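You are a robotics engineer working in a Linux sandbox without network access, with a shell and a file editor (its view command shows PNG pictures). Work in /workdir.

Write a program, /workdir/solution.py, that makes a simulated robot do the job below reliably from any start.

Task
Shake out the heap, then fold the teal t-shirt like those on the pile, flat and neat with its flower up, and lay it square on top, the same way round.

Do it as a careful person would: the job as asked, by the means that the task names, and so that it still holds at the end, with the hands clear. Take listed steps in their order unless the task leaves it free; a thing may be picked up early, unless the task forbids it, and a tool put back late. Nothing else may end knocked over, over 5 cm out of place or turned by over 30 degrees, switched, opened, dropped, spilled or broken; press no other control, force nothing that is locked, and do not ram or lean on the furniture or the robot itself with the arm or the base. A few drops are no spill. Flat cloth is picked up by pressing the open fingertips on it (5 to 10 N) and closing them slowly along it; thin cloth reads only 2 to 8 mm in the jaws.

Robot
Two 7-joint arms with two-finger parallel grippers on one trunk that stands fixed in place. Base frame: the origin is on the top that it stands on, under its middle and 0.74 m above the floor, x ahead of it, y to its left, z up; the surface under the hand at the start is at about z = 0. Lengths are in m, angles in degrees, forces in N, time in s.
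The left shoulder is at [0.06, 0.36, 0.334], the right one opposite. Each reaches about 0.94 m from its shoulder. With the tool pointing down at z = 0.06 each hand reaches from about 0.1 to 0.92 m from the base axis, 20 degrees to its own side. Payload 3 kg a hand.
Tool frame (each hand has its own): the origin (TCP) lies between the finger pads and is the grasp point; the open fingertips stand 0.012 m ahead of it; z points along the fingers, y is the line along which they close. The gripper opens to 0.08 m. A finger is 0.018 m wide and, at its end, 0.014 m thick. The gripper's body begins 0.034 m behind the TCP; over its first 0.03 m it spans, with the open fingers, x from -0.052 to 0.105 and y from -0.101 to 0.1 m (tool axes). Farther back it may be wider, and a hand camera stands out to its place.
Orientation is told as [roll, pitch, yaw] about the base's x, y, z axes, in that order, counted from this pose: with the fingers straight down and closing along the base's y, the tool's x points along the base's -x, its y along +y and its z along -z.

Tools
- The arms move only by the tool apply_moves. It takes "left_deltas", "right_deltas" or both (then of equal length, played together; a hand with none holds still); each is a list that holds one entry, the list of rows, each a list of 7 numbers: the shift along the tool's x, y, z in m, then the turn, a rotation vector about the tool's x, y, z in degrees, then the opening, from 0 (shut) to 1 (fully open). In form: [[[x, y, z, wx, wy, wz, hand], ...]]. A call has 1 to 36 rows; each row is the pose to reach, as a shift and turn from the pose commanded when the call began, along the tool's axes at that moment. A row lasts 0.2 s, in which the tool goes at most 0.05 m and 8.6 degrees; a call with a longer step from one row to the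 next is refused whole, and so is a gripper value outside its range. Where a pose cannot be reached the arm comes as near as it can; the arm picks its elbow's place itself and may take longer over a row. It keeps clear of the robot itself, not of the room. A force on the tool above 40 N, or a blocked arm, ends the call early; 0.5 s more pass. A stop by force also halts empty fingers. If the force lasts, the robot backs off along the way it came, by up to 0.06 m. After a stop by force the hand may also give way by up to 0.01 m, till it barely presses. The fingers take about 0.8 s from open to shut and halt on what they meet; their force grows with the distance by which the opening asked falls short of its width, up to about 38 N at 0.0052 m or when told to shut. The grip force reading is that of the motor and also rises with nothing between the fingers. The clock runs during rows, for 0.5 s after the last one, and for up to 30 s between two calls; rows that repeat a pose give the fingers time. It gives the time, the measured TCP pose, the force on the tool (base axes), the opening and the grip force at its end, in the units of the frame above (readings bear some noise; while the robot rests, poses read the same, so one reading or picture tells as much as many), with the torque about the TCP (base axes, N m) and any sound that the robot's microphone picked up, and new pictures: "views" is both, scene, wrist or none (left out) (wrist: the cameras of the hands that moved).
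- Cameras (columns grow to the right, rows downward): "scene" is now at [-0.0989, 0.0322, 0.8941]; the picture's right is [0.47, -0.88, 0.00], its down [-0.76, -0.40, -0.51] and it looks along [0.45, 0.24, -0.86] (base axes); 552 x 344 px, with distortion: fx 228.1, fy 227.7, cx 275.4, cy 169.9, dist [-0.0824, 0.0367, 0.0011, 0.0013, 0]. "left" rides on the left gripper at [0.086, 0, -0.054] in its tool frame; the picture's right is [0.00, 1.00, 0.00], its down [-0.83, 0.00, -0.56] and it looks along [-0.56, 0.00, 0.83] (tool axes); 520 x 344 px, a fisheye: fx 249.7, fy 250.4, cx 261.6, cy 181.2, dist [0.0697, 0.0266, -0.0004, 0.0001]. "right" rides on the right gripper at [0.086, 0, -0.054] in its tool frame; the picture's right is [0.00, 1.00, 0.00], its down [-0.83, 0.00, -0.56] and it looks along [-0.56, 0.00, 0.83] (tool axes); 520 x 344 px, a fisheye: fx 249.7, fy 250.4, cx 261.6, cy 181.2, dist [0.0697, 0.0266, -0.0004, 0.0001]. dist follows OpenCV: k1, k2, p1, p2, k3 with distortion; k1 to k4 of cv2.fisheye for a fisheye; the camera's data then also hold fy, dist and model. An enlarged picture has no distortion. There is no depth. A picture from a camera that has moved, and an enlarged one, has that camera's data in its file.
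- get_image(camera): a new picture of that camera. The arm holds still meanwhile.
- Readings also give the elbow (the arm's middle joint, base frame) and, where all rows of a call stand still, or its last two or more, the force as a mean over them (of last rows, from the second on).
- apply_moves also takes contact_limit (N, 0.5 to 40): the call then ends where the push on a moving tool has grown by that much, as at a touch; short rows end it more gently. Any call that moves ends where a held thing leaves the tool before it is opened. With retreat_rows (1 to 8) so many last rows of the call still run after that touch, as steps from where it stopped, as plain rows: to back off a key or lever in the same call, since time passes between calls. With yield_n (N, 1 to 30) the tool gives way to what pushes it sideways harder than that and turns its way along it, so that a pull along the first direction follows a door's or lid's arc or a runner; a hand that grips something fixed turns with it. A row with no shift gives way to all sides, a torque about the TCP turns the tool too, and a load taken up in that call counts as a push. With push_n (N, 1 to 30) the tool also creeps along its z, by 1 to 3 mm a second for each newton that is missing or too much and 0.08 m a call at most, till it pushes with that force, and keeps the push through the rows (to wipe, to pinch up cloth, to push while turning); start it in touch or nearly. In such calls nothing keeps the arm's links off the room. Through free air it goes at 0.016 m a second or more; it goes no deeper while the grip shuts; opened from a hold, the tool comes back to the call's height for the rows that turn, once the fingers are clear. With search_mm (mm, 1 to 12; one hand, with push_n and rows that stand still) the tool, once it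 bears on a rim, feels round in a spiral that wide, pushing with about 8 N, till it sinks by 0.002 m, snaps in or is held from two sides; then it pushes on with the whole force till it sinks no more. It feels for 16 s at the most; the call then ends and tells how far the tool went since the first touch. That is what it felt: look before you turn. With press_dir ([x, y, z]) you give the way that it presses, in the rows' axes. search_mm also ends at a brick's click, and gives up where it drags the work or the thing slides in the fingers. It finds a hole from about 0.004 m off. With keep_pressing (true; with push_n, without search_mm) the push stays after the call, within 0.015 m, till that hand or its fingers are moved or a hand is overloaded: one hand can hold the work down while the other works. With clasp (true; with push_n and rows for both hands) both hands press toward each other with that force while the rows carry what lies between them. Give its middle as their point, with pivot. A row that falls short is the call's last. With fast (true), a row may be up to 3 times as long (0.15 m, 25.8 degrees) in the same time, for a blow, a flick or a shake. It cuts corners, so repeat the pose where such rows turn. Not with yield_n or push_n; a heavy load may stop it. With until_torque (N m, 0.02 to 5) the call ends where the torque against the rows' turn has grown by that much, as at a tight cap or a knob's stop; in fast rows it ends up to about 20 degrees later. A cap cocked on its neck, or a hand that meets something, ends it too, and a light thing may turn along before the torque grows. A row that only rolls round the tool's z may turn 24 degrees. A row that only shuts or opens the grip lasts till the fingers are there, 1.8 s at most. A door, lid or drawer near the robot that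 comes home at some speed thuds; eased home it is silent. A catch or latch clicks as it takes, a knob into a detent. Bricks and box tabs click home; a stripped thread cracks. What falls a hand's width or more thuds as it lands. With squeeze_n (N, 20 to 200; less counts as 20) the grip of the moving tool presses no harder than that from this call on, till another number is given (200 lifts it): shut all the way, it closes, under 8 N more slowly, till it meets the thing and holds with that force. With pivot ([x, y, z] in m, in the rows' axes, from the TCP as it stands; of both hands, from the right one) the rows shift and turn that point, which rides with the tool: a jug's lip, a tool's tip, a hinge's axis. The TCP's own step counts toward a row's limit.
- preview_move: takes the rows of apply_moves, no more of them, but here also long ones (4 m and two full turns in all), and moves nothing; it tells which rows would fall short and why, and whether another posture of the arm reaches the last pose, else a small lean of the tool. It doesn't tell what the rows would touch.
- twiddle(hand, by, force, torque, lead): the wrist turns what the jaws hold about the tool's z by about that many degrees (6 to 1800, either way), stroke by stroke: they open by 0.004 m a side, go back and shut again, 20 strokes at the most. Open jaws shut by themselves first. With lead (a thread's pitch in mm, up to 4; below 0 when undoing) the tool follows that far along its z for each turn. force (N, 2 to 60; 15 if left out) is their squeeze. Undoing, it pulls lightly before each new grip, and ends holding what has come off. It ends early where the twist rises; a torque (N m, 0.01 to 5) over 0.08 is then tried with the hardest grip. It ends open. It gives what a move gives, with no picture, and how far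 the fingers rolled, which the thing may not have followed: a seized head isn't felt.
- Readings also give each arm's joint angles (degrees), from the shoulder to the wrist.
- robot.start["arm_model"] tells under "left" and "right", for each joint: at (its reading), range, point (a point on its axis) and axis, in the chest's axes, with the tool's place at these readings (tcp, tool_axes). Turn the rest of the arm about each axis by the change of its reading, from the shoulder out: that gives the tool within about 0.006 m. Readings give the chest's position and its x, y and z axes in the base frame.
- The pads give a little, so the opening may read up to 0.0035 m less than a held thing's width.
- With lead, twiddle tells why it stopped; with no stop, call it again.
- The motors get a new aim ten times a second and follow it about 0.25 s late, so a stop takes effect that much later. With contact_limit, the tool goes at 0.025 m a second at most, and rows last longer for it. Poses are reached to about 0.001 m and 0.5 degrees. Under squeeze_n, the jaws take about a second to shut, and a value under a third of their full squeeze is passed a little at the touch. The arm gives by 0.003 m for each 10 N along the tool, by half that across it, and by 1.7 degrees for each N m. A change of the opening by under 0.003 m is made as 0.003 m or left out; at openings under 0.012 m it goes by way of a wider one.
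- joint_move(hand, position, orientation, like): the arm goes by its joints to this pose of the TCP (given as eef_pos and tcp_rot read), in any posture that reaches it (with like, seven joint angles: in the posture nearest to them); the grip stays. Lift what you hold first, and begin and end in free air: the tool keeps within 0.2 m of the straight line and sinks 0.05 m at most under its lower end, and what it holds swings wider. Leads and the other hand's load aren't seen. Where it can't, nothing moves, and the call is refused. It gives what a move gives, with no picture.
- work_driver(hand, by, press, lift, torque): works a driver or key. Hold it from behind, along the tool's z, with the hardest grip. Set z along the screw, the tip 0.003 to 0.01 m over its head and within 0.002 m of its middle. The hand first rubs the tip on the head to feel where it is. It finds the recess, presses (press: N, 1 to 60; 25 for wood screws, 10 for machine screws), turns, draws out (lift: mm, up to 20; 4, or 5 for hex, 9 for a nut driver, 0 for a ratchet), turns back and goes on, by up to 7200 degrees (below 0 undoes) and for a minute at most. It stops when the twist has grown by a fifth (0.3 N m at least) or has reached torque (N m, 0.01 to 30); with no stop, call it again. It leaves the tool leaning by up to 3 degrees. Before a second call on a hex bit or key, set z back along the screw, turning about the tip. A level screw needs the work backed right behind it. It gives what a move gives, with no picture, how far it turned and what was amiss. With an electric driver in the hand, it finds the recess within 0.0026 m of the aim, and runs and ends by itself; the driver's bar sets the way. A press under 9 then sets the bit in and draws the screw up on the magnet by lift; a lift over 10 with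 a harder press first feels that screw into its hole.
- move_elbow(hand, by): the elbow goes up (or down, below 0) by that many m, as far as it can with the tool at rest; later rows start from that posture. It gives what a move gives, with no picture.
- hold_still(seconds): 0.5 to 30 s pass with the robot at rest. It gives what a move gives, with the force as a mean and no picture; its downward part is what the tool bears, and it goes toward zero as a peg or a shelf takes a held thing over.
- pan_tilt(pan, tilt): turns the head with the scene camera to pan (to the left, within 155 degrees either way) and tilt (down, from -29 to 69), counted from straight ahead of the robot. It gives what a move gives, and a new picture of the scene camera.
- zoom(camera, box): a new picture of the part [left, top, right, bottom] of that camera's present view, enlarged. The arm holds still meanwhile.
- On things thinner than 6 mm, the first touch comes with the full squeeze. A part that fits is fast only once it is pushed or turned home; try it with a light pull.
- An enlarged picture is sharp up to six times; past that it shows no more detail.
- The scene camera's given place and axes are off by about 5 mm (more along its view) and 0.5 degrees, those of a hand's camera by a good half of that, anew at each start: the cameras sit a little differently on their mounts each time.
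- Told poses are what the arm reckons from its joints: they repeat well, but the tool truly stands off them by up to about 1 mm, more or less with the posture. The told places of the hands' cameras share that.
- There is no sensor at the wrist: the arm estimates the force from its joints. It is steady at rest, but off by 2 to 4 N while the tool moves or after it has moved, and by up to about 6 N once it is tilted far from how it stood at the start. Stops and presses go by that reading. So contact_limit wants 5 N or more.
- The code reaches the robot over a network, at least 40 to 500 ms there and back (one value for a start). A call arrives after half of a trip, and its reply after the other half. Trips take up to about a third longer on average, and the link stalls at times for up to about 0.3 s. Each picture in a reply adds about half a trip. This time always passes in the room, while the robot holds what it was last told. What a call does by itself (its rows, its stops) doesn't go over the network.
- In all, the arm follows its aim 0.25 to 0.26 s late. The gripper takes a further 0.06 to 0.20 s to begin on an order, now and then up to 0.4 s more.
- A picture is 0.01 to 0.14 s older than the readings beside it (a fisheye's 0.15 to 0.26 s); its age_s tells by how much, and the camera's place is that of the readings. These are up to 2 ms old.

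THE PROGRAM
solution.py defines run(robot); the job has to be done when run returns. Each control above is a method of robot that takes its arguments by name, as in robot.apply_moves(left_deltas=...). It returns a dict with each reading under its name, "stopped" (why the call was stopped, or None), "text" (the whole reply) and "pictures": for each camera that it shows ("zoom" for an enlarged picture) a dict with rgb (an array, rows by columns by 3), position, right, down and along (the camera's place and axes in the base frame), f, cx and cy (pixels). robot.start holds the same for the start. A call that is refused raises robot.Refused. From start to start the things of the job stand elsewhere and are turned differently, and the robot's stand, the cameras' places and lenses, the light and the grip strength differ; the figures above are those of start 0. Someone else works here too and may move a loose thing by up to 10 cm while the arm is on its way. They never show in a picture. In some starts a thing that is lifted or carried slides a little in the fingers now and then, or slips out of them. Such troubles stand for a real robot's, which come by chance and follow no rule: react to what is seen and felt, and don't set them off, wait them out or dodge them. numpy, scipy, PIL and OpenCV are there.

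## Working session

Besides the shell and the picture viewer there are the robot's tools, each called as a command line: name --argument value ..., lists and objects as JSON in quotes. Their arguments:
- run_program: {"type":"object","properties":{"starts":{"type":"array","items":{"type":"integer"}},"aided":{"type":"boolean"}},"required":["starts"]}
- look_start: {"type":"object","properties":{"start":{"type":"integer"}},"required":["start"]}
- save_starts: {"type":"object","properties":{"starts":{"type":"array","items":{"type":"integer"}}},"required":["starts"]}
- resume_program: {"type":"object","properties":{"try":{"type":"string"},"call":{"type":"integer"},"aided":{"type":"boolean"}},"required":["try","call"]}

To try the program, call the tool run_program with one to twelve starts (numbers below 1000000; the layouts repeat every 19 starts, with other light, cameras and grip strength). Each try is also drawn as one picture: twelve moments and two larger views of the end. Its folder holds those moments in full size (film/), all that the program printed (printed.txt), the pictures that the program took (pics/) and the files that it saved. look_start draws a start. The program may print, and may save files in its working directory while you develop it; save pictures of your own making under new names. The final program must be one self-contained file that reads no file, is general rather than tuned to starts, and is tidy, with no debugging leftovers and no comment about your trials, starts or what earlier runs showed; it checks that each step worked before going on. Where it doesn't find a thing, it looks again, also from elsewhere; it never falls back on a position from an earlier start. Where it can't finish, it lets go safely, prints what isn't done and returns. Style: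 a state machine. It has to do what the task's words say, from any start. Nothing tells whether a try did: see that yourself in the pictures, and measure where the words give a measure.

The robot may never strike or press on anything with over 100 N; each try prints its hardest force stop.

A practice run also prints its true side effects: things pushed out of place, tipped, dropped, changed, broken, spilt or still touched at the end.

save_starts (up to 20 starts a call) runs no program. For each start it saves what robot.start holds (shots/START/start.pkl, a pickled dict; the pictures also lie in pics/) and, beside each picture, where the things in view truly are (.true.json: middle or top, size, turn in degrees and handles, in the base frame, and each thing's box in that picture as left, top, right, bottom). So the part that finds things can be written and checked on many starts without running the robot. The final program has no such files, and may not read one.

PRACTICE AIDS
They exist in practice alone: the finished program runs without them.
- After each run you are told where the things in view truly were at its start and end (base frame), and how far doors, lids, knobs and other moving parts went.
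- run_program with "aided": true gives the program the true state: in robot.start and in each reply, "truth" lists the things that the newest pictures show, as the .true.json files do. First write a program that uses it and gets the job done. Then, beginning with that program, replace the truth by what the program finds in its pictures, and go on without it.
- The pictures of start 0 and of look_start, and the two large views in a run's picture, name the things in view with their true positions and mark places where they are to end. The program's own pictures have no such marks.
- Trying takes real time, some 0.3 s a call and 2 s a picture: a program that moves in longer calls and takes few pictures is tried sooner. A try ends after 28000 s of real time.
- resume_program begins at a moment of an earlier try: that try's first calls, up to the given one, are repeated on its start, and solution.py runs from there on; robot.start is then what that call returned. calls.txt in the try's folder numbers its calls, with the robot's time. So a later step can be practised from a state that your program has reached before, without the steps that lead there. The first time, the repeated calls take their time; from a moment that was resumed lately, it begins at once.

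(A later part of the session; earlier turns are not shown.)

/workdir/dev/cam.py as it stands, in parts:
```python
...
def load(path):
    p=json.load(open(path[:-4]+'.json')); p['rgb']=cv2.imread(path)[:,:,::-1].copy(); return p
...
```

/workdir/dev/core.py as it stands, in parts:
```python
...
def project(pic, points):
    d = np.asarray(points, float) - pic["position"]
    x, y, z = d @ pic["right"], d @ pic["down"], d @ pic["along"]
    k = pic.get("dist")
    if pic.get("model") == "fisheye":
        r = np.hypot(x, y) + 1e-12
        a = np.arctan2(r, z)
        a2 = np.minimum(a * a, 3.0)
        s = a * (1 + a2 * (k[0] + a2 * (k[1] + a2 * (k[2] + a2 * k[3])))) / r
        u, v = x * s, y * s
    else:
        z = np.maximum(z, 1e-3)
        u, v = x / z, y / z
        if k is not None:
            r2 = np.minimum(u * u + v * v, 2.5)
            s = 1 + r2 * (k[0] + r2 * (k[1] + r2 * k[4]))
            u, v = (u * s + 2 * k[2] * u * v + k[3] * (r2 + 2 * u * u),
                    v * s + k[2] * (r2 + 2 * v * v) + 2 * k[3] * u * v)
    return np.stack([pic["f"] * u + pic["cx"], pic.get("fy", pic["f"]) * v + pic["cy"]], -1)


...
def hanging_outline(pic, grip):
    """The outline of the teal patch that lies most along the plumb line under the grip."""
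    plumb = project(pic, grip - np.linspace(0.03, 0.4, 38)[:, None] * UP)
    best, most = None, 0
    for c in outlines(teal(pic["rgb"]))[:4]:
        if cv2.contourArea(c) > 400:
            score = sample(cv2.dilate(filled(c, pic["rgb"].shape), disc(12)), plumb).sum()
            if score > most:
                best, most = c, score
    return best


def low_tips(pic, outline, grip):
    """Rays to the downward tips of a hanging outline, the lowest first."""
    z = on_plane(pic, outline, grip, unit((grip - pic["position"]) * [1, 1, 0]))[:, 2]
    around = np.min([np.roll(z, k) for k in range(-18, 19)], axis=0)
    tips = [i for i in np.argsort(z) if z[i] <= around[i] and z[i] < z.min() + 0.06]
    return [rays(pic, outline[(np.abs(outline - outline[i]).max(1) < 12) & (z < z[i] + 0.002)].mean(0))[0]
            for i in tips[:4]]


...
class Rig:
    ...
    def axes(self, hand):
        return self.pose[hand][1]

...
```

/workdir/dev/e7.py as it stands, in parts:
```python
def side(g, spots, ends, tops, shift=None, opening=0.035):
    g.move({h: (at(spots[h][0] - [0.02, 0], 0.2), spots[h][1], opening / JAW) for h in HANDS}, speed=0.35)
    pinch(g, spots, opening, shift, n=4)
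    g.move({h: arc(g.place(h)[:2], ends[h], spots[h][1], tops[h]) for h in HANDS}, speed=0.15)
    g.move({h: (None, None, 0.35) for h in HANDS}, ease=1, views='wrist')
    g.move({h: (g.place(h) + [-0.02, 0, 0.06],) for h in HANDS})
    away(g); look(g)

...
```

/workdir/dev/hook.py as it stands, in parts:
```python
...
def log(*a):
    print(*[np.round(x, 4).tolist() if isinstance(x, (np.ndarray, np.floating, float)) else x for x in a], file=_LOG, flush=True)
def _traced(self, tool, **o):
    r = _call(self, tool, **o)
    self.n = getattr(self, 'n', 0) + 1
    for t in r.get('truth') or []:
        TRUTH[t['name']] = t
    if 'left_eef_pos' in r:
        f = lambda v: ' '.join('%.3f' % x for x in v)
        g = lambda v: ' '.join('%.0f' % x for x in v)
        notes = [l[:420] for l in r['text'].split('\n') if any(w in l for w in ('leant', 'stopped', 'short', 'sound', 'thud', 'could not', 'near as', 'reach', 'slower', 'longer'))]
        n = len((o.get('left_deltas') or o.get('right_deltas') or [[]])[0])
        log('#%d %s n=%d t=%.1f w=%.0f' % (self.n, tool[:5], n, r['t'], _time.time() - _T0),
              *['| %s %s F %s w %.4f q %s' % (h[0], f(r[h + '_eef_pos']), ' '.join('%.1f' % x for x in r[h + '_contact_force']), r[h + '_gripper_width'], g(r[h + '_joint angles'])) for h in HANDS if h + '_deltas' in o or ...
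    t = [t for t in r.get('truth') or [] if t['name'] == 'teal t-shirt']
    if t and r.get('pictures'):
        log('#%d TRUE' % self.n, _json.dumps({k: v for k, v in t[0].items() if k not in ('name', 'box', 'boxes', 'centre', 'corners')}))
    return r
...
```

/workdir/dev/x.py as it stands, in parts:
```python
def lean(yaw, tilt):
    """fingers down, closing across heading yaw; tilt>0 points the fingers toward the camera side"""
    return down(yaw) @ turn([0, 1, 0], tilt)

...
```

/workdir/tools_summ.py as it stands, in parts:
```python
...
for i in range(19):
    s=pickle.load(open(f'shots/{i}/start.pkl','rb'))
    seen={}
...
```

View /workdir/pics/m.png

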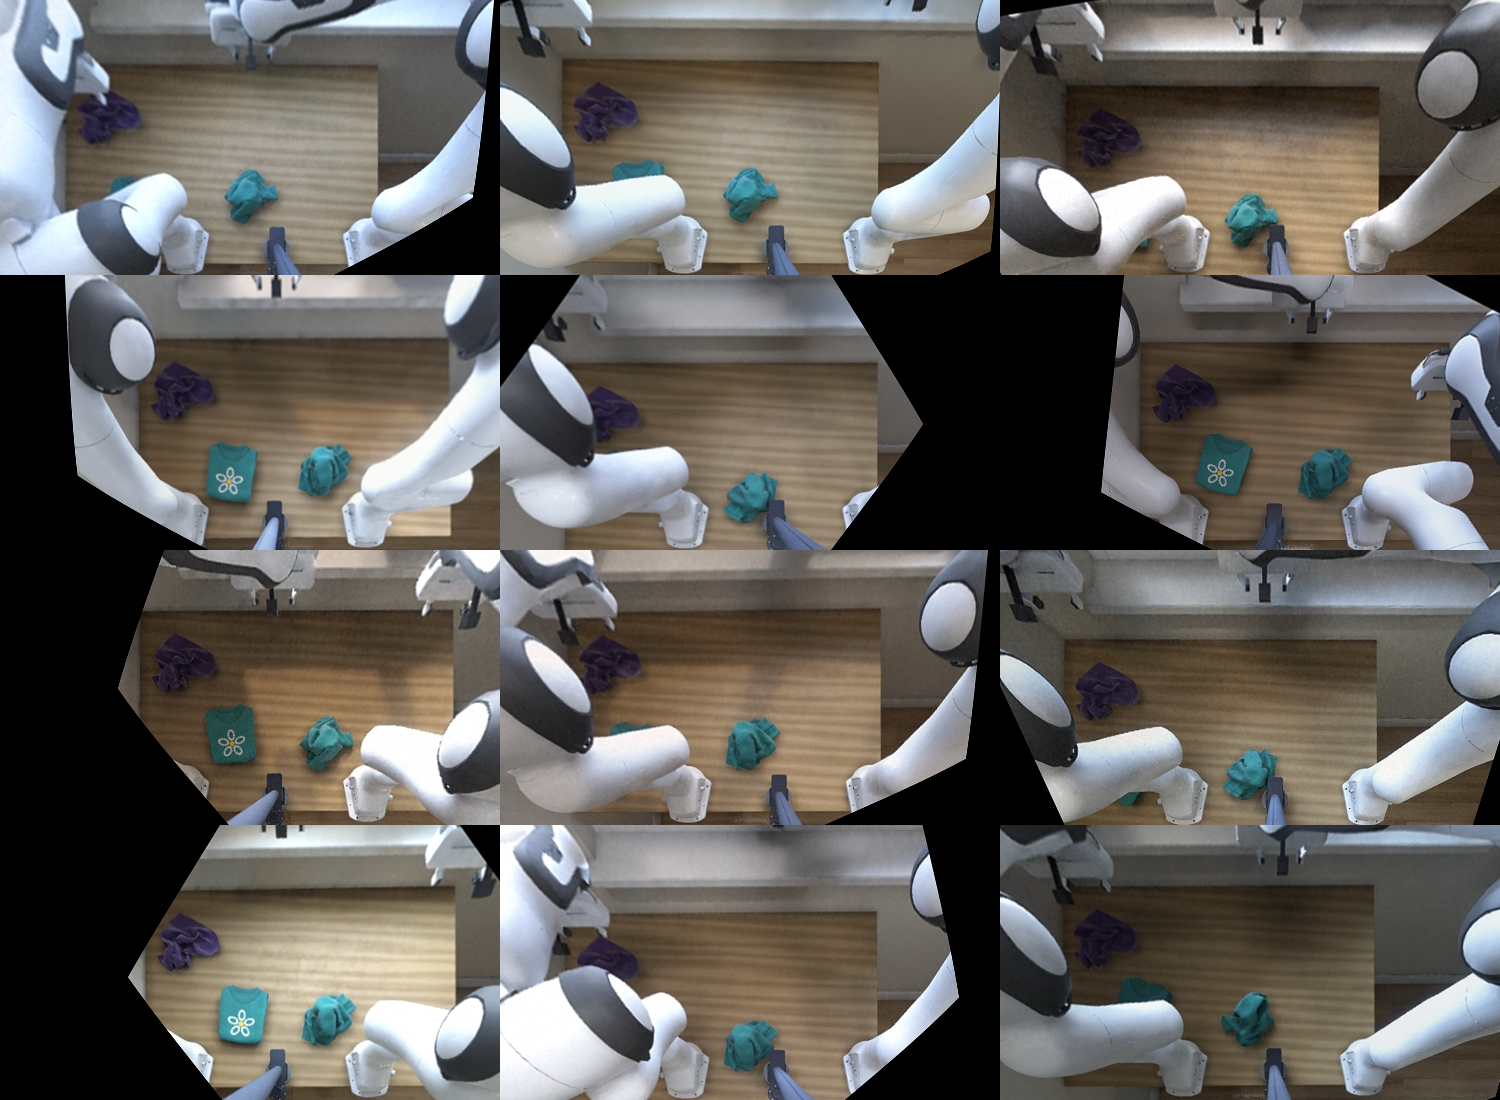

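```bash
cd /workdir; mkdir -p src; cat > src/p1.py <<'EOF'
"""Shakes out a heaped t-shirt, folds it like those on the pile and lays it on top of them.

The heap is lifted and passed from hand to hand by its lowest tip until it hangs by two corners.
It is then spread by those, by its sleeves and by its hem, so that it lies flat and face down.
Both sides are folded in, the hem is folded up to the collar, and the packet is carried by its
fold and laid on the pile with the flower up. Lengths are in m, angles in degrees.
"""

import itertools
import math
from dataclasses import dataclass

import cv2
import numpy as np
from scipy.spatial.transform import Rotation

HANDS = ("left", "right")
SIDE = {"left": 1.0, "right": -1.0}
OTHER = {"left": "right", "right": "left"}
AHEAD, ACROSS, UP = np.eye(3)
TOOL_DOWN = np.diag([-1.0, 1.0, -1.0])
JAW = 0.08
FINGERTIP = 0.012
HAND_CAMERA = np.array([0.086, 0.0, -0.054])


class Trouble(Exception):
    """A step did not work out."""


# ---------------------------------------------------------------- geometry

def unit(v):
    v = np.asarray(v, float)
    return v / (np.linalg.norm(v) + 1e-12)


def heading(deg):
    return np.array([math.cos(math.radians(deg)), math.sin(math.radians(deg))])


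def angle_of(v):
    return math.degrees(math.atan2(v[1], v[0]))


def wrap(deg):
    return (deg + 180.0) % 360.0 - 180.0


def left_of(v):
    return np.array([-v[1], v[0]])


def at(xy, z):
    return np.array([xy[0], xy[1], z], float)


def turn(axis, deg):
    return Rotation.from_rotvec(unit(axis) * math.radians(deg)).as_matrix()


def down(yaw=0.0, tilt=0.0):
    """Fingers down, closing across the heading yaw; a tilt points them toward the camera's side."""
    return turn(UP, yaw) @ TOOL_DOWN @ turn(ACROSS, tilt)


def leaning(yaw, lean):
    """Fingers down, the wrist leaning over by the level vector lean."""
    return turn(at(left_of(lean), 0.0), np.linalg.norm(lean)) @ down(yaw)


def level(azimuth, rise):
    """Fingers about level and side by side, the camera on top."""
    z = at(heading(azimuth) * math.cos(math.radians(rise)), math.sin(math.radians(rise)))
    y = unit(np.cross(z, UP))
    return np.column_stack([np.cross(y, z), y, z])


def yaw_of(axes):
    return wrap(angle_of(axes[:, 1]) - 90.0)


def tip_height(axes):
    """How high the grasp point stands when the fingertips touch."""
    return -FINGERTIP * axes[2, 2] + 0.009 * abs(axes[2, 0])


@dataclass
class Frame:
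    """A place and a direction on the table, with a length along it and a width across."""

    origin: np.ndarray
    along: np.ndarray
    length: float = 0.0
    width: float = 0.0

    def point(self, u, v=0.0):
        return self.origin + u * self.along + v * left_of(self.along)

    def local(self, points):
        d = np.asarray(points)[..., :2] - self.origin
        return d @ self.along, d @ left_of(self.along)

    def corners(self, margin=0.0):
        half = self.width / 2 + margin
        ends = -margin, self.length + margin
        return np.array([self.point(ends[i], s * half) for i, s in ((0, 1), (0, -1), (1, -1), (1, 1))])

    def outside(self, points):
        """How far the points lie outside the rectangle."""
        u, v = self.local(points)
        return np.hypot(np.maximum(np.abs(u - self.length / 2) - self.length / 2, 0),
                        np.maximum(np.abs(v) - self.width / 2, 0))


# ---------------------------------------------------------------- cameras

def project(pic, points):
    d = np.asarray(points, float) - pic["position"]
    x, y, z = d @ pic["right"], d @ pic["down"], d @ pic["along"]
    k = pic.get("dist")
    if pic.get("model") == "fisheye":
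        r = np.hypot(x, y) + 1e-12
        a = np.arctan2(r, z)
        a2 = np.minimum(a * a, 3.0)
        s = a * (1 + a2 * (k[0] + a2 * (k[1] + a2 * (k[2] + a2 * k[3])))) / r
        u, v = x * s, y * s
    else:
        z = np.maximum(z, 1e-3)
        u, v = x / z, y / z
        if k is not None:
            r2 = np.minimum(u * u + v * v, 2.5)
            s = 1 + r2 * (k[0] + r2 * (k[1] + r2 * k[4]))
            u, v = (u * s + 2 * k[2] * u * v + k[3] * (r2 + 2 * u * u),
                    v * s + k[2] * (r2 + 2 * v * v) + 2 * k[3] * u * v)
    return np.stack([pic["f"] * u + pic["cx"], pic.get("fy", pic["f"]) * v + pic["cy"]], -1)


def rays(pic, pixels):
    pixels = np.asarray(pixels, float).reshape(-1, 1, 2)
    lens = np.array([[pic["f"], 0, pic["cx"]], [0, pic.get("fy", pic["f"]), pic["cy"]], [0, 0, 1.0]])
    k = None if pic.get("dist") is None else np.asarray(pic["dist"], float)
    undo = cv2.fisheye.undistortPoints if pic.get("model") == "fisheye" else cv2.undistortPoints
    n = undo(pixels, lens, k).reshape(-1, 2)
    d = n[:, :1] * pic["right"] + n[:, 1:] * pic["down"] + pic["along"]
    return d / np.linalg.norm(d, axis=1, keepdims=True)


def on_plane(pic, pixels, point, normal=UP):
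    d = rays(pic, pixels)
    return pic["position"] + d * (((point - pic["position"]) @ normal) / (d @ normal))[:, None]


def crossing(origins, directions):
    """The point nearest to some rays, and by how much the worst of them misses it."""
    across = [np.eye(3) - np.outer(d, d) for d in directions]
    p = np.linalg.solve(sum(across) + 1e-9 * np.eye(3), sum(a @ o for a, o in zip(across, origins)))
    return p, max(np.linalg.norm(a @ (p - o)) for a, o in zip(across, origins))


def sample(image, pixels):
    u, v = np.rint(pixels[..., 0]).astype(int), np.rint(pixels[..., 1]).astype(int)
    inside = (u >= 0) & (v >= 0) & (u < image.shape[1]) & (v < image.shape[0])
    return np.where(inside, image[v.clip(0, image.shape[0] - 1), u.clip(0, image.shape[1] - 1)], 0)


def disc(radius):
    return cv2.getStructuringElement(cv2.MORPH_ELLIPSE, (2 * radius + 1,) * 2)


def teal(rgb):
    r, g, b = cv2.split(cv2.GaussianBlur(rgb.astype(np.float32), (0, 0), 0.8))
    cyan = np.minimum(g, b)
    mask = (r < 0.72 * g - 2) & (r < 0.78 * b - 2) & (b < 1.5 * g) & (g < 1.5 * b)
    mask |= (cyan > 240) & (r < cyan - 30)
    return cv2.morphologyEx(mask.astype(np.uint8), cv2.MORPH_OPEN, np.ones((2, 2), np.uint8))


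def outlines(mask):
    mask = cv2.morphologyEx(mask, cv2.MORPH_CLOSE, disc(2))
    found, _ = cv2.findContours(mask, cv2.RETR_EXTERNAL, cv2.CHAIN_APPROX_NONE)
    return sorted((c[:, 0] for c in found), key=lambda c: -cv2.contourArea(c))


def filled(outline, shape):
    return cv2.fillPoly(np.zeros(shape[:2], np.uint8), [outline], 1)


def printed(pic, outline):
    """The pixels inside an outline that are much redder than the cloth: the flower."""
    inside = cv2.erode(filled(outline, pic["rgb"].shape), disc(3)) > 0
    red, green = (pic["rgb"][..., i].astype(np.float32) for i in (0, 1))
    if not inside.any():
        return np.zeros((0, 2))
    bright = red > max(1.7 * np.median(red[inside]), 0.6 * np.median(green[inside]))
    return np.argwhere(inside & bright & (red > 0.75 * green))[:, ::-1].astype(float)


# ---------------------------------------------------------------- the table and what lies on it

def table_edges(views):
    """The far, the left and the right edge of the top: the lines where its warm colour ends."""
    step = 0.005
    xs, ys = np.arange(0.2, 1.2, step), np.arange(-1.2, 1.2, step)
    grid = np.stack(np.meshgrid(xs, ys, [0.0], indexing="ij"), -1)[:, :, 0]
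    middle = np.ix_(xs < 0.55, np.abs(ys) < 0.3)
    drops = np.zeros((3, len(xs), len(ys)))
    for pic in views:
        colour = np.log(cv2.GaussianBlur(pic["rgb"].astype(np.float32), (0, 0), 0.8) + 4)
        pixels = project(pic, grid)
        seen = sample(np.ones(colour.shape[:2]), pixels) > 0
        warmth = sample(colour[..., 0] + colour[..., 1] - 2 * colour[..., 2], pixels)
        if seen[middle].mean() < 0.5:
            continue
        wood = np.median(warmth[middle][seen[middle]])
        for i, (axis, way) in enumerate(((0, 1), (1, 1), (1, -1))):
            before, after = (np.mean([np.roll(warmth, s * k, axis) for k in (1, 2, 3, 4)], 0) for s in (way, -way))
            valid = np.roll(seen, 4, axis) & np.roll(seen, -4, axis) & (before > wood - 0.25)
            drops[i] = np.maximum(drops[i], np.clip(before - after - 0.1, 0, 0.2) * valid)

    def strongest(drop, places, allowed):
        score = np.convolve(drop, [1, 2, 3, 2, 1], "same") * allowed
        return float(places[np.argmax(score)]) if score.max() > 0.18 else None

    far = strongest(drops[0][:, np.abs(ys) < 0.35].mean(1), xs, (xs > 0.45) & (xs < 1.15))
    if far is None:
        return None
    left = strongest(drops[1][xs < far].mean(0), ys, (ys > 0.45) & (ys < 1.15))
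    right = strongest(drops[2][xs < far].mean(0), ys, (ys < -0.3) & (ys > -1.15))
    return None if left is None else (far, left, right)


class Patch:
    """A piece of teal cloth that lies at about the height z, as one picture shows it."""

    def __init__(self, pic, outline, z):
        self.pic, self.z = pic, z
        self.edge = on_plane(pic, outline, z * UP)[:, :2]
        moments = cv2.moments(self.edge.astype(np.float32))
        self.area = moments["m00"]
        self.centre = np.array([moments["m10"], moments["m01"]]) / max(self.area, 1e-9)
        self.mask = filled(outline, pic["rgb"].shape)
        self.whole = bool((outline > 1).all() and (outline < np.array(self.mask.shape[::-1]) - 2).all())
        self.flower_pixels = printed(pic, outline)
        self.flower_area = self.area * len(self.flower_pixels) / self.mask.sum()

    def flower(self):
        """The middle of the flower, if all of it shows."""
        if self.flower_area < 0.0008:
            return None
        return on_plane(self.pic, self.flower_pixels, self.z * UP)[:, :2].mean(0)

    def covers(self, points):
        points = np.asarray(points)
        return sample(self.mask, project(self.pic, np.insert(points, 2, self.z, axis=-1))) > 0

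    def inward(self, point, reach=0.05):
        """The direction from a point of the edge into the cloth."""
        grid = np.mgrid[-1:1.01:0.1, -1:1.01:0.1].reshape(2, -1).T * reach
        grid = grid[np.hypot(*grid.T) <= reach]
        inside = grid[self.covers(point + grid)]
        return unit(inside.mean(0) if len(inside) else self.centre - point)

    def thickest(self):
        """The point that lies farthest from the edge."""
        depth = cv2.distanceTransform(self.mask, cv2.DIST_L2, 3)
        return on_plane(self.pic, np.unravel_index(np.argmax(depth), depth.shape)[::-1], self.z * UP)[0, :2]

    def box(self, toward):
        """The smallest rectangle round the cloth, along the side nearest to the direction toward."""
        angle = cv2.minAreaRect(self.edge.astype(np.float32))[2]
        along = max((heading(angle + k) for k in (0, 90, 180, 270)), key=lambda d: d @ toward)
        u, v = self.edge @ along, self.edge @ left_of(along)
        return Frame(u.min() * along + (v.min() + v.max()) / 2 * left_of(along), along, np.ptp(u), np.ptp(v))

    def sides(self, frame, u):
        """Where the cloth ends on the right and on the left at u along the frame."""
        us, vs = frame.local(self.edge)
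        near = vs[np.abs(us - u) < 0.005]
        return (near.min(), near.max()) if len(near) else (0.0, 0.0)

    def end(self, frame, v):
        """Where the cloth begins along the frame at v across it."""
        us, vs = frame.local(self.edge)
        near = us[np.abs(vs - v) < 0.005]
        return near.min() if len(near) else np.nan


def patches(pic, z, bounds, skip=None):
    """The pieces of teal cloth within the bounds, the largest first; skip is a rectangle to leave out."""
    mask = teal(pic["rgb"])
    where = np.argwhere(mask)
    if len(where):
        place = on_plane(pic, where[:, ::-1], z * UP)
        wrong = (bounds.outside(place) > 0) | ((place - pic["position"]) @ pic["along"] < 0)
        if skip is not None:
            wrong |= skip.outside(place) < 0.02
        mask[tuple(where[wrong].T)] = 0
    found = [Patch(pic, c, z) for c in outlines(mask)[:5] if cv2.contourArea(c) > 20]
    return sorted((p for p in found if p.area > 0.001), key=lambda p: -p.area)


def as_folded(patch):
    """The frame of a folded shirt from its fold to its collar, if the patch is one with its flower up."""
    flower = patch.flower()
    if flower is None or not patch.whole:
        return None
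    box = patch.box(AHEAD[:2])
    box = patch.box(box.point(box.length / 2) - flower)
    square = patch.area > 0.84 * box.length * box.width
    sized = 0.17 < box.length < 0.28 and 0.13 < box.width < 0.24
    return box if square and sized and abs(box.local(flower)[1]) < 0.025 else None


def as_body(patch, toward, reach):
    """The frame of a shirt from the middle of its hem, if it lies open for so far that way from the hem."""
    frame = Frame(patch.centre, unit(toward))
    steps = np.arange(0.05, reach, 0.01)
    for _ in range(3):
        hem = np.array([patch.end(frame, v) for v in np.arange(-0.1, 0.101, 0.02)])
        if np.isnan(hem).any():
            return None
        frame.origin = frame.point(np.median(hem))
        sides = np.array([patch.sides(frame, u) for u in steps])
        slope, offset = np.polyfit(steps, sides.mean(1), 1)
        frame = Frame(frame.point(0, offset), unit(frame.along + np.clip(slope, -0.3, 0.3) * left_of(frame.along)))
    widths = sides[:, 1] - sides[:, 0]
    frame.width, frame.length = np.median(widths), frame.local(patch.edge)[0].max()
    straight = np.abs(hem - np.polyval(np.polyfit(range(len(hem)), hem, 1), range(len(hem)))).max() < 0.015
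    even = 0.25 < widths.min() and widths.max() < 0.36 and np.ptp(widths) < 0.06
    return frame if straight and even and np.ptp(hem) < 0.06 else None


# ---------------------------------------------------------------- hanging cloth

def hanging_outline(pic, grip):
    """The outline of the teal patch that lies most along the plumb line under the grip."""
    plumb = project(pic, grip - np.linspace(0.03, 0.4, 38)[:, None] * UP)
    best, most = None, 0
    for c in outlines(teal(pic["rgb"]))[:4]:
        if cv2.contourArea(c) > 400:
            score = sample(cv2.dilate(filled(c, pic["rgb"].shape), disc(12)), plumb).sum()
            if score > most:
                best, most = c, score
    return best


def low_tips(pic, outline, grip):
    """Rays to the downward tips of a hanging outline, the lowest first."""
    z = on_plane(pic, outline, grip, unit((grip - pic["position"]) * [1, 1, 0]))[:, 2]
    around = np.min([np.roll(z, k) for k in range(-18, 19)], axis=0)
    tips = [i for i in np.argsort(z) if z[i] <= around[i] and z[i] < z.min() + 0.06]
    return [rays(pic, outline[(np.abs(outline - outline[i]).max(1) < 12) & (z < z[i] + 0.002)].mean(0))[0]
            for i in tips[:4]]


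def lowest_tip(scene, a, b, grip):
    """The middle of the cloth just over the lowest tip that hangs from the grip, from two hand views."""
    edges = [hanging_outline(p, grip) for p in (scene, a, b)]
    if any(e is None for e in edges):
        return None
    masks = [filled(e, p["rgb"].shape) for e, p in zip(edges, (scene, a, b))]
    loose = cv2.dilate(masks[0], disc(10))
    found = []
    for i, ray_a in enumerate(low_tips(a, edges[1], grip)):
        for j, ray_b in enumerate(low_tips(b, edges[2], grip)):
            p, gap = crossing([a["position"], b["position"]], [ray_a, ray_b])
            off = np.linalg.norm((p - grip)[:2])
            unseen = 1 - sample(loose, project(scene, p))
            if gap < 0.012 and off < 0.16:
                found.append((p[2] + 4 * gap + 0.004 * (i + j) + max(0, off - 0.1) + 0.03 * unseen, p))
    if not found:
        return None
    tip = middle = min(found, key=lambda f: f[0])[1]
    grid = np.mgrid[-0.03:0.0301:0.002, -0.03:0.0301:0.002].reshape(2, -1).T
    grid = grid[np.hypot(*grid.T) < 0.03]
    for rise in (0.008, 0.015, 0.022):
        cut = np.column_stack([middle[:2] + grid * (0.4 + 25 * rise), np.full(len(grid), tip[2] + rise)])
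        inside = (sample(masks[1], project(a, cut)) > 0) & (sample(masks[2], project(b, cut)) > 0)
        middle = cut[inside].mean(0) if inside.any() else at(middle, tip[2] + rise)
    return middle
EOF
cat > dev/t_table.py <<'EOF'
import sys,pickle,json,glob
sys.path.insert(0,'src'); sys.path.insert(0,'dev')
from p1 import *
for d in sorted(glob.glob('shots/*'),key=lambda s:int(s.split('/')[1])):
    st=pickle.load(open(d+'/start.pkl','rb')); pic=st['pictures']['scene']
    e=table_edges([pic])
    T=json.load(open(d+'/pics/000_scene.true.json'))['things']
    ps=patches(pic,0.04,Frame(np.array([-0.1,0.1]),np.array([1.,0]),0.85,1.6))
    print(d,e and [x and round(x,3) for x in e],[(np.round(p.centre,2).tolist(),round(p.area,3),round(p.flower_area,4),(lambda b:b and (round(b.length,3),round(b.width,3),round(angle_of(b.along))))(as_folded(p))) for p in ps],[round(t['yaw']+90) for t in T if 'yaw' in t][:1])
EOF
python3 dev/t_table.py 2>&1 | sed 's/np.float64//g'
```

```text
shots/0 [0.74, 0.835, -0.41] [([0.2, 0.1], 0.021, (0.0), None), ([0.25, 0.58], 0.002, (0.0), None)] [-17]
shots/1 [0.75, 0.825, -0.415] [([0.21, 0.09], 0.022, (0.0), None), ([0.31, 0.5], 0.01, (0.0), None)] [-12]
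shots/2 [0.755, 0.85, -0.41] [([0.21, 0.1], 0.022, (0.0), None), ([0.3, 0.52], 0.009, (0.0), None)] [6]
shots/3 [0.75, 0.85, -0.405] [([0.2, 0.09], 0.025, (0.0), None), ([0.26, 0.58], 0.005, (0.0), None)] [-10]
shots/4 [0.655, 0.835, -0.42] [([0.11, 0.1], 0.021, (0.0), None)] []
shots/5 [0.76, 0.82, -0.425] [([0.2, 0.08], 0.023, (0.0), None), ([0.31, 0.53], 0.013, (0.0), None)] [15]
shots/6 [0.74, 0.54, -0.685] [([0.19, 0.17], 0.034, (0.0048), ((0.212), (0.178), -7)), ([0.2, -0.19], 0.025, (0.0), None)] []
shots/7 None [([0.2, 0.15], 0.035, (0.004), ((0.215), (0.177), 18)), ([0.2, -0.19], 0.026, (0.0), None)] []
shots/8 [0.65, 0.545, -0.41] [([0.1, 0.09], 0.024, (0.0), None)] [4]
shots/9 [0.73, 0.54, -0.695] [([0.22, 0.2], 0.034, (0.0044), ((0.211), (0.18), -17)), ([0.19, -0.19], 0.025, (0.0001), None)] []
shots/10 [0.76, 0.53, -0.72] [([0.22, 0.14], 0.033, (0.0051), ((0.21), (0.177), -21)), ([0.21, -0.2], 0.02, (0.0), None)] []
shots/11 [0.74, 0.655, -0.415] [([0.2, 0.09], 0.025, (0.0), None), ([0.3, 0.5], 0.009, (0.0), None)] [-7]
shots/12 [0.755, 0.535, -0.705] [([0.24, 0.17], 0.034, (0.0047), ((0.212), (0.175), 5)), ([0.21, -0.19], 0.02, (0.0), None)] [6]
shots/13 [0.76, 0.725, -0.425] [([0.21, 0.09], 0.026, (0.0), None), ([0.27, 0.58], 0.002, (0.0), None)] [-5]
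shots/14 [0.76, 0.55, -0.685] [([0.23, 0.15], 0.033, (0.0051), ((0.208), (0.172), -2)), ([0.21, -0.18], 0.02, (0.0), None)] []
shots/15 [0.64, 0.84, -0.405] [([0.09, 0.09], 0.024, (0.0), None), ([-0.0, 0.55], 0.002, (0.0), None)] []
shots/16 [0.745, 0.515, -0.72] [([0.22, 0.12], 0.034, (0.0041), ((0.213), (0.177), -6)), ([0.2, -0.2], 0.026, (0.0), None)] []
shots/17 [0.65, 0.83, -0.405] [([0.11, 0.1], 0.025, (0.0), None)] [-8]
shots/18 [0.755, 0.815, -0.395] [([0.21, 0.1], 0.023, (0.0), None), ([0.31, 0.5], 0.011, (0.0), None)] [-17]
```

save_starts --starts '[19,20,21,22,23,24,25,26,27,28,29,30,31,32,33,34,35,36,37]'

```text
shots/19: start.pkl, pics/000_scene.true.json, pics/000_right.true.json, pics/000_left.true.json
shots/20: start.pkl, pics/000_scene.true.json, pics/000_right.true.json, pics/000_left.true.json
shots/21: start.pkl, pics/000_scene.true.json, pics/000_right.true.json, pics/000_left.true.json
shots/22: start.pkl, pics/000_scene.true.json, pics/000_right.true.json, pics/000_left.true.json
shots/23: start.pkl, pics/000_scene.true.json, pics/000_right.true.json, pics/000_left.true.json
shots/24: start.pkl, pics/000_scene.true.json, pics/000_right.true.json, pics/000_left.true.json
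shots/25: start.pkl, pics/000_scene.true.json, pics/000_right.true.json, pics/000_left.true.json
shots/26: start.pkl, pics/000_scene.true.json, pics/000_right.true.json, pics/000_left.true.json
shots/27: start.pkl, pics/000_scene.true.json, pics/000_right.true.json, pics/000_left.true.json
shots/28: start.pkl, pics/000_scene.true.json, pics/000_right.true.json, pics/000_left.true.json
shots/29: start.pkl, pics/000_scene.true.json, pics/000_right.true.json, pics/000_left.true.json
shots/30: start.pkl, pics/000_scene.true.json, pics/000_right.true.json, pics/000_left.true.json
shots/31: start.pkl, pics/000_scene.true.json, pics/000_right.true.json, pics/000_left.true.json
shots/32: start.pkl, pics/000_scene.true.json, pics/000_right.true.json, pics/000_left.true.json
shots/33: start.pkl, pics/000_scene.true.json, pics/000_right.true.json, pics/000_left.true.json
shots/34: start.pkl, pics/000_scene.true.json, pics/000_right.true.json, pics/000_left.true.json
shots/35: start.pkl, pics/000_scene.true.json, pics/000_right.true.json, pics/000_left.true.json
shots/36: start.pkl, pics/000_scene.true.json, pics/000_right.true.json, pics/000_left.true.json
shots/37: start.pkl, pics/000_scene.true.json, pics/000_right.true.json, pics/000_left.true.json
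```

```bash
cd /workdir; python3 dev/t_table.py 2>&1 | sed 's/np.float64//g' | tail -19
```

```text
shots/19 [0.765, 0.86, -0.405] [([0.21, 0.1], 0.022, (0.0), None)] [-17]
shots/20 [0.745, 0.83, -0.41] [([0.21, 0.1], 0.021, (0.0), None), ([0.31, 0.51], 0.007, (0.0), None)] [-12]
shots/21 [0.75, 0.835, -0.41] [([0.21, 0.1], 0.022, (0.0), None), ([0.29, 0.52], 0.011, (0.0), None)] [6]
shots/22 [0.765, 0.855, -0.4] [([0.2, 0.09], 0.024, (0.0001), None)] []
shots/23 [0.64, 0.845, -0.4] [([0.11, 0.11], 0.022, (0.0), None)] [-10]
shots/24 [0.74, 0.825, -0.55] [([0.2, 0.09], 0.022, (0.0), None), ([0.31, 0.55], 0.013, (0.0), None)] [15]
shots/25 [0.745, 0.535, -0.7] [([0.19, 0.16], 0.033, (0.005), ((0.21), (0.178), -8)), ([0.2, -0.19], 0.025, (0.0001), None)] []
shots/26 [0.74, 0.54, -0.695] [([0.2, 0.15], 0.034, (0.0044), ((0.214), (0.176), 17)), ([0.2, -0.19], 0.026, (0.0001), None)] []
shots/27 [0.635, 0.825, -0.405] [([0.09, 0.08], 0.023, (0.0), None)] [4]
shots/28 [0.745, 0.535, -0.7] [([0.23, 0.19], 0.033, (0.0045), ((0.208), (0.178), -17)), ([0.2, -0.19], 0.025, (0.0), None)] []
shots/29 [0.73, 0.535, -0.705] [([0.2, 0.15], 0.034, (0.0048), ((0.21), (0.179), -21)), ([0.19, -0.19], 0.021, (0.0), None)] []
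shots/30 [0.74, 0.83, -0.41] [([0.2, 0.1], 0.026, (0.0), None), ([0.3, 0.52], 0.009, (0.0), None)] [-7]
shots/31 [0.745, 0.545, -0.675] [([0.23, 0.17], 0.034, (0.0047), ((0.211), (0.176), 6)), ([0.2, -0.18], 0.021, (0.0), None)] []
shots/32 [0.745, 0.815, -0.525] [([0.2, 0.11], 0.026, (0.0), None)] [-5]
shots/33 [0.745, 0.565, -0.695] [([0.22, 0.16], 0.036, (0.004), ((0.218), (0.182), 0)), ([0.2, -0.18], 0.022, (0.0), None)] []
shots/34 [0.665, 0.87, -0.4] [([0.1, 0.1], 0.024, (0.0), None)] [-31]
shots/35 [0.75, 0.53, -0.665] [([0.22, 0.13], 0.033, (0.005), ((0.21), (0.177), -6)), ([0.2, -0.19], 0.025, (0.0), None)] []
shots/36 [0.645, 0.67, -0.395] [([0.11, 0.11], 0.025, (0.0), None)] [-8]
shots/37 [0.74, 0.82, -0.4] [([0.2, 0.09], 0.023, (0.0), None), ([0.3, 0.49], 0.012, (0.0), None)] [-17]
```

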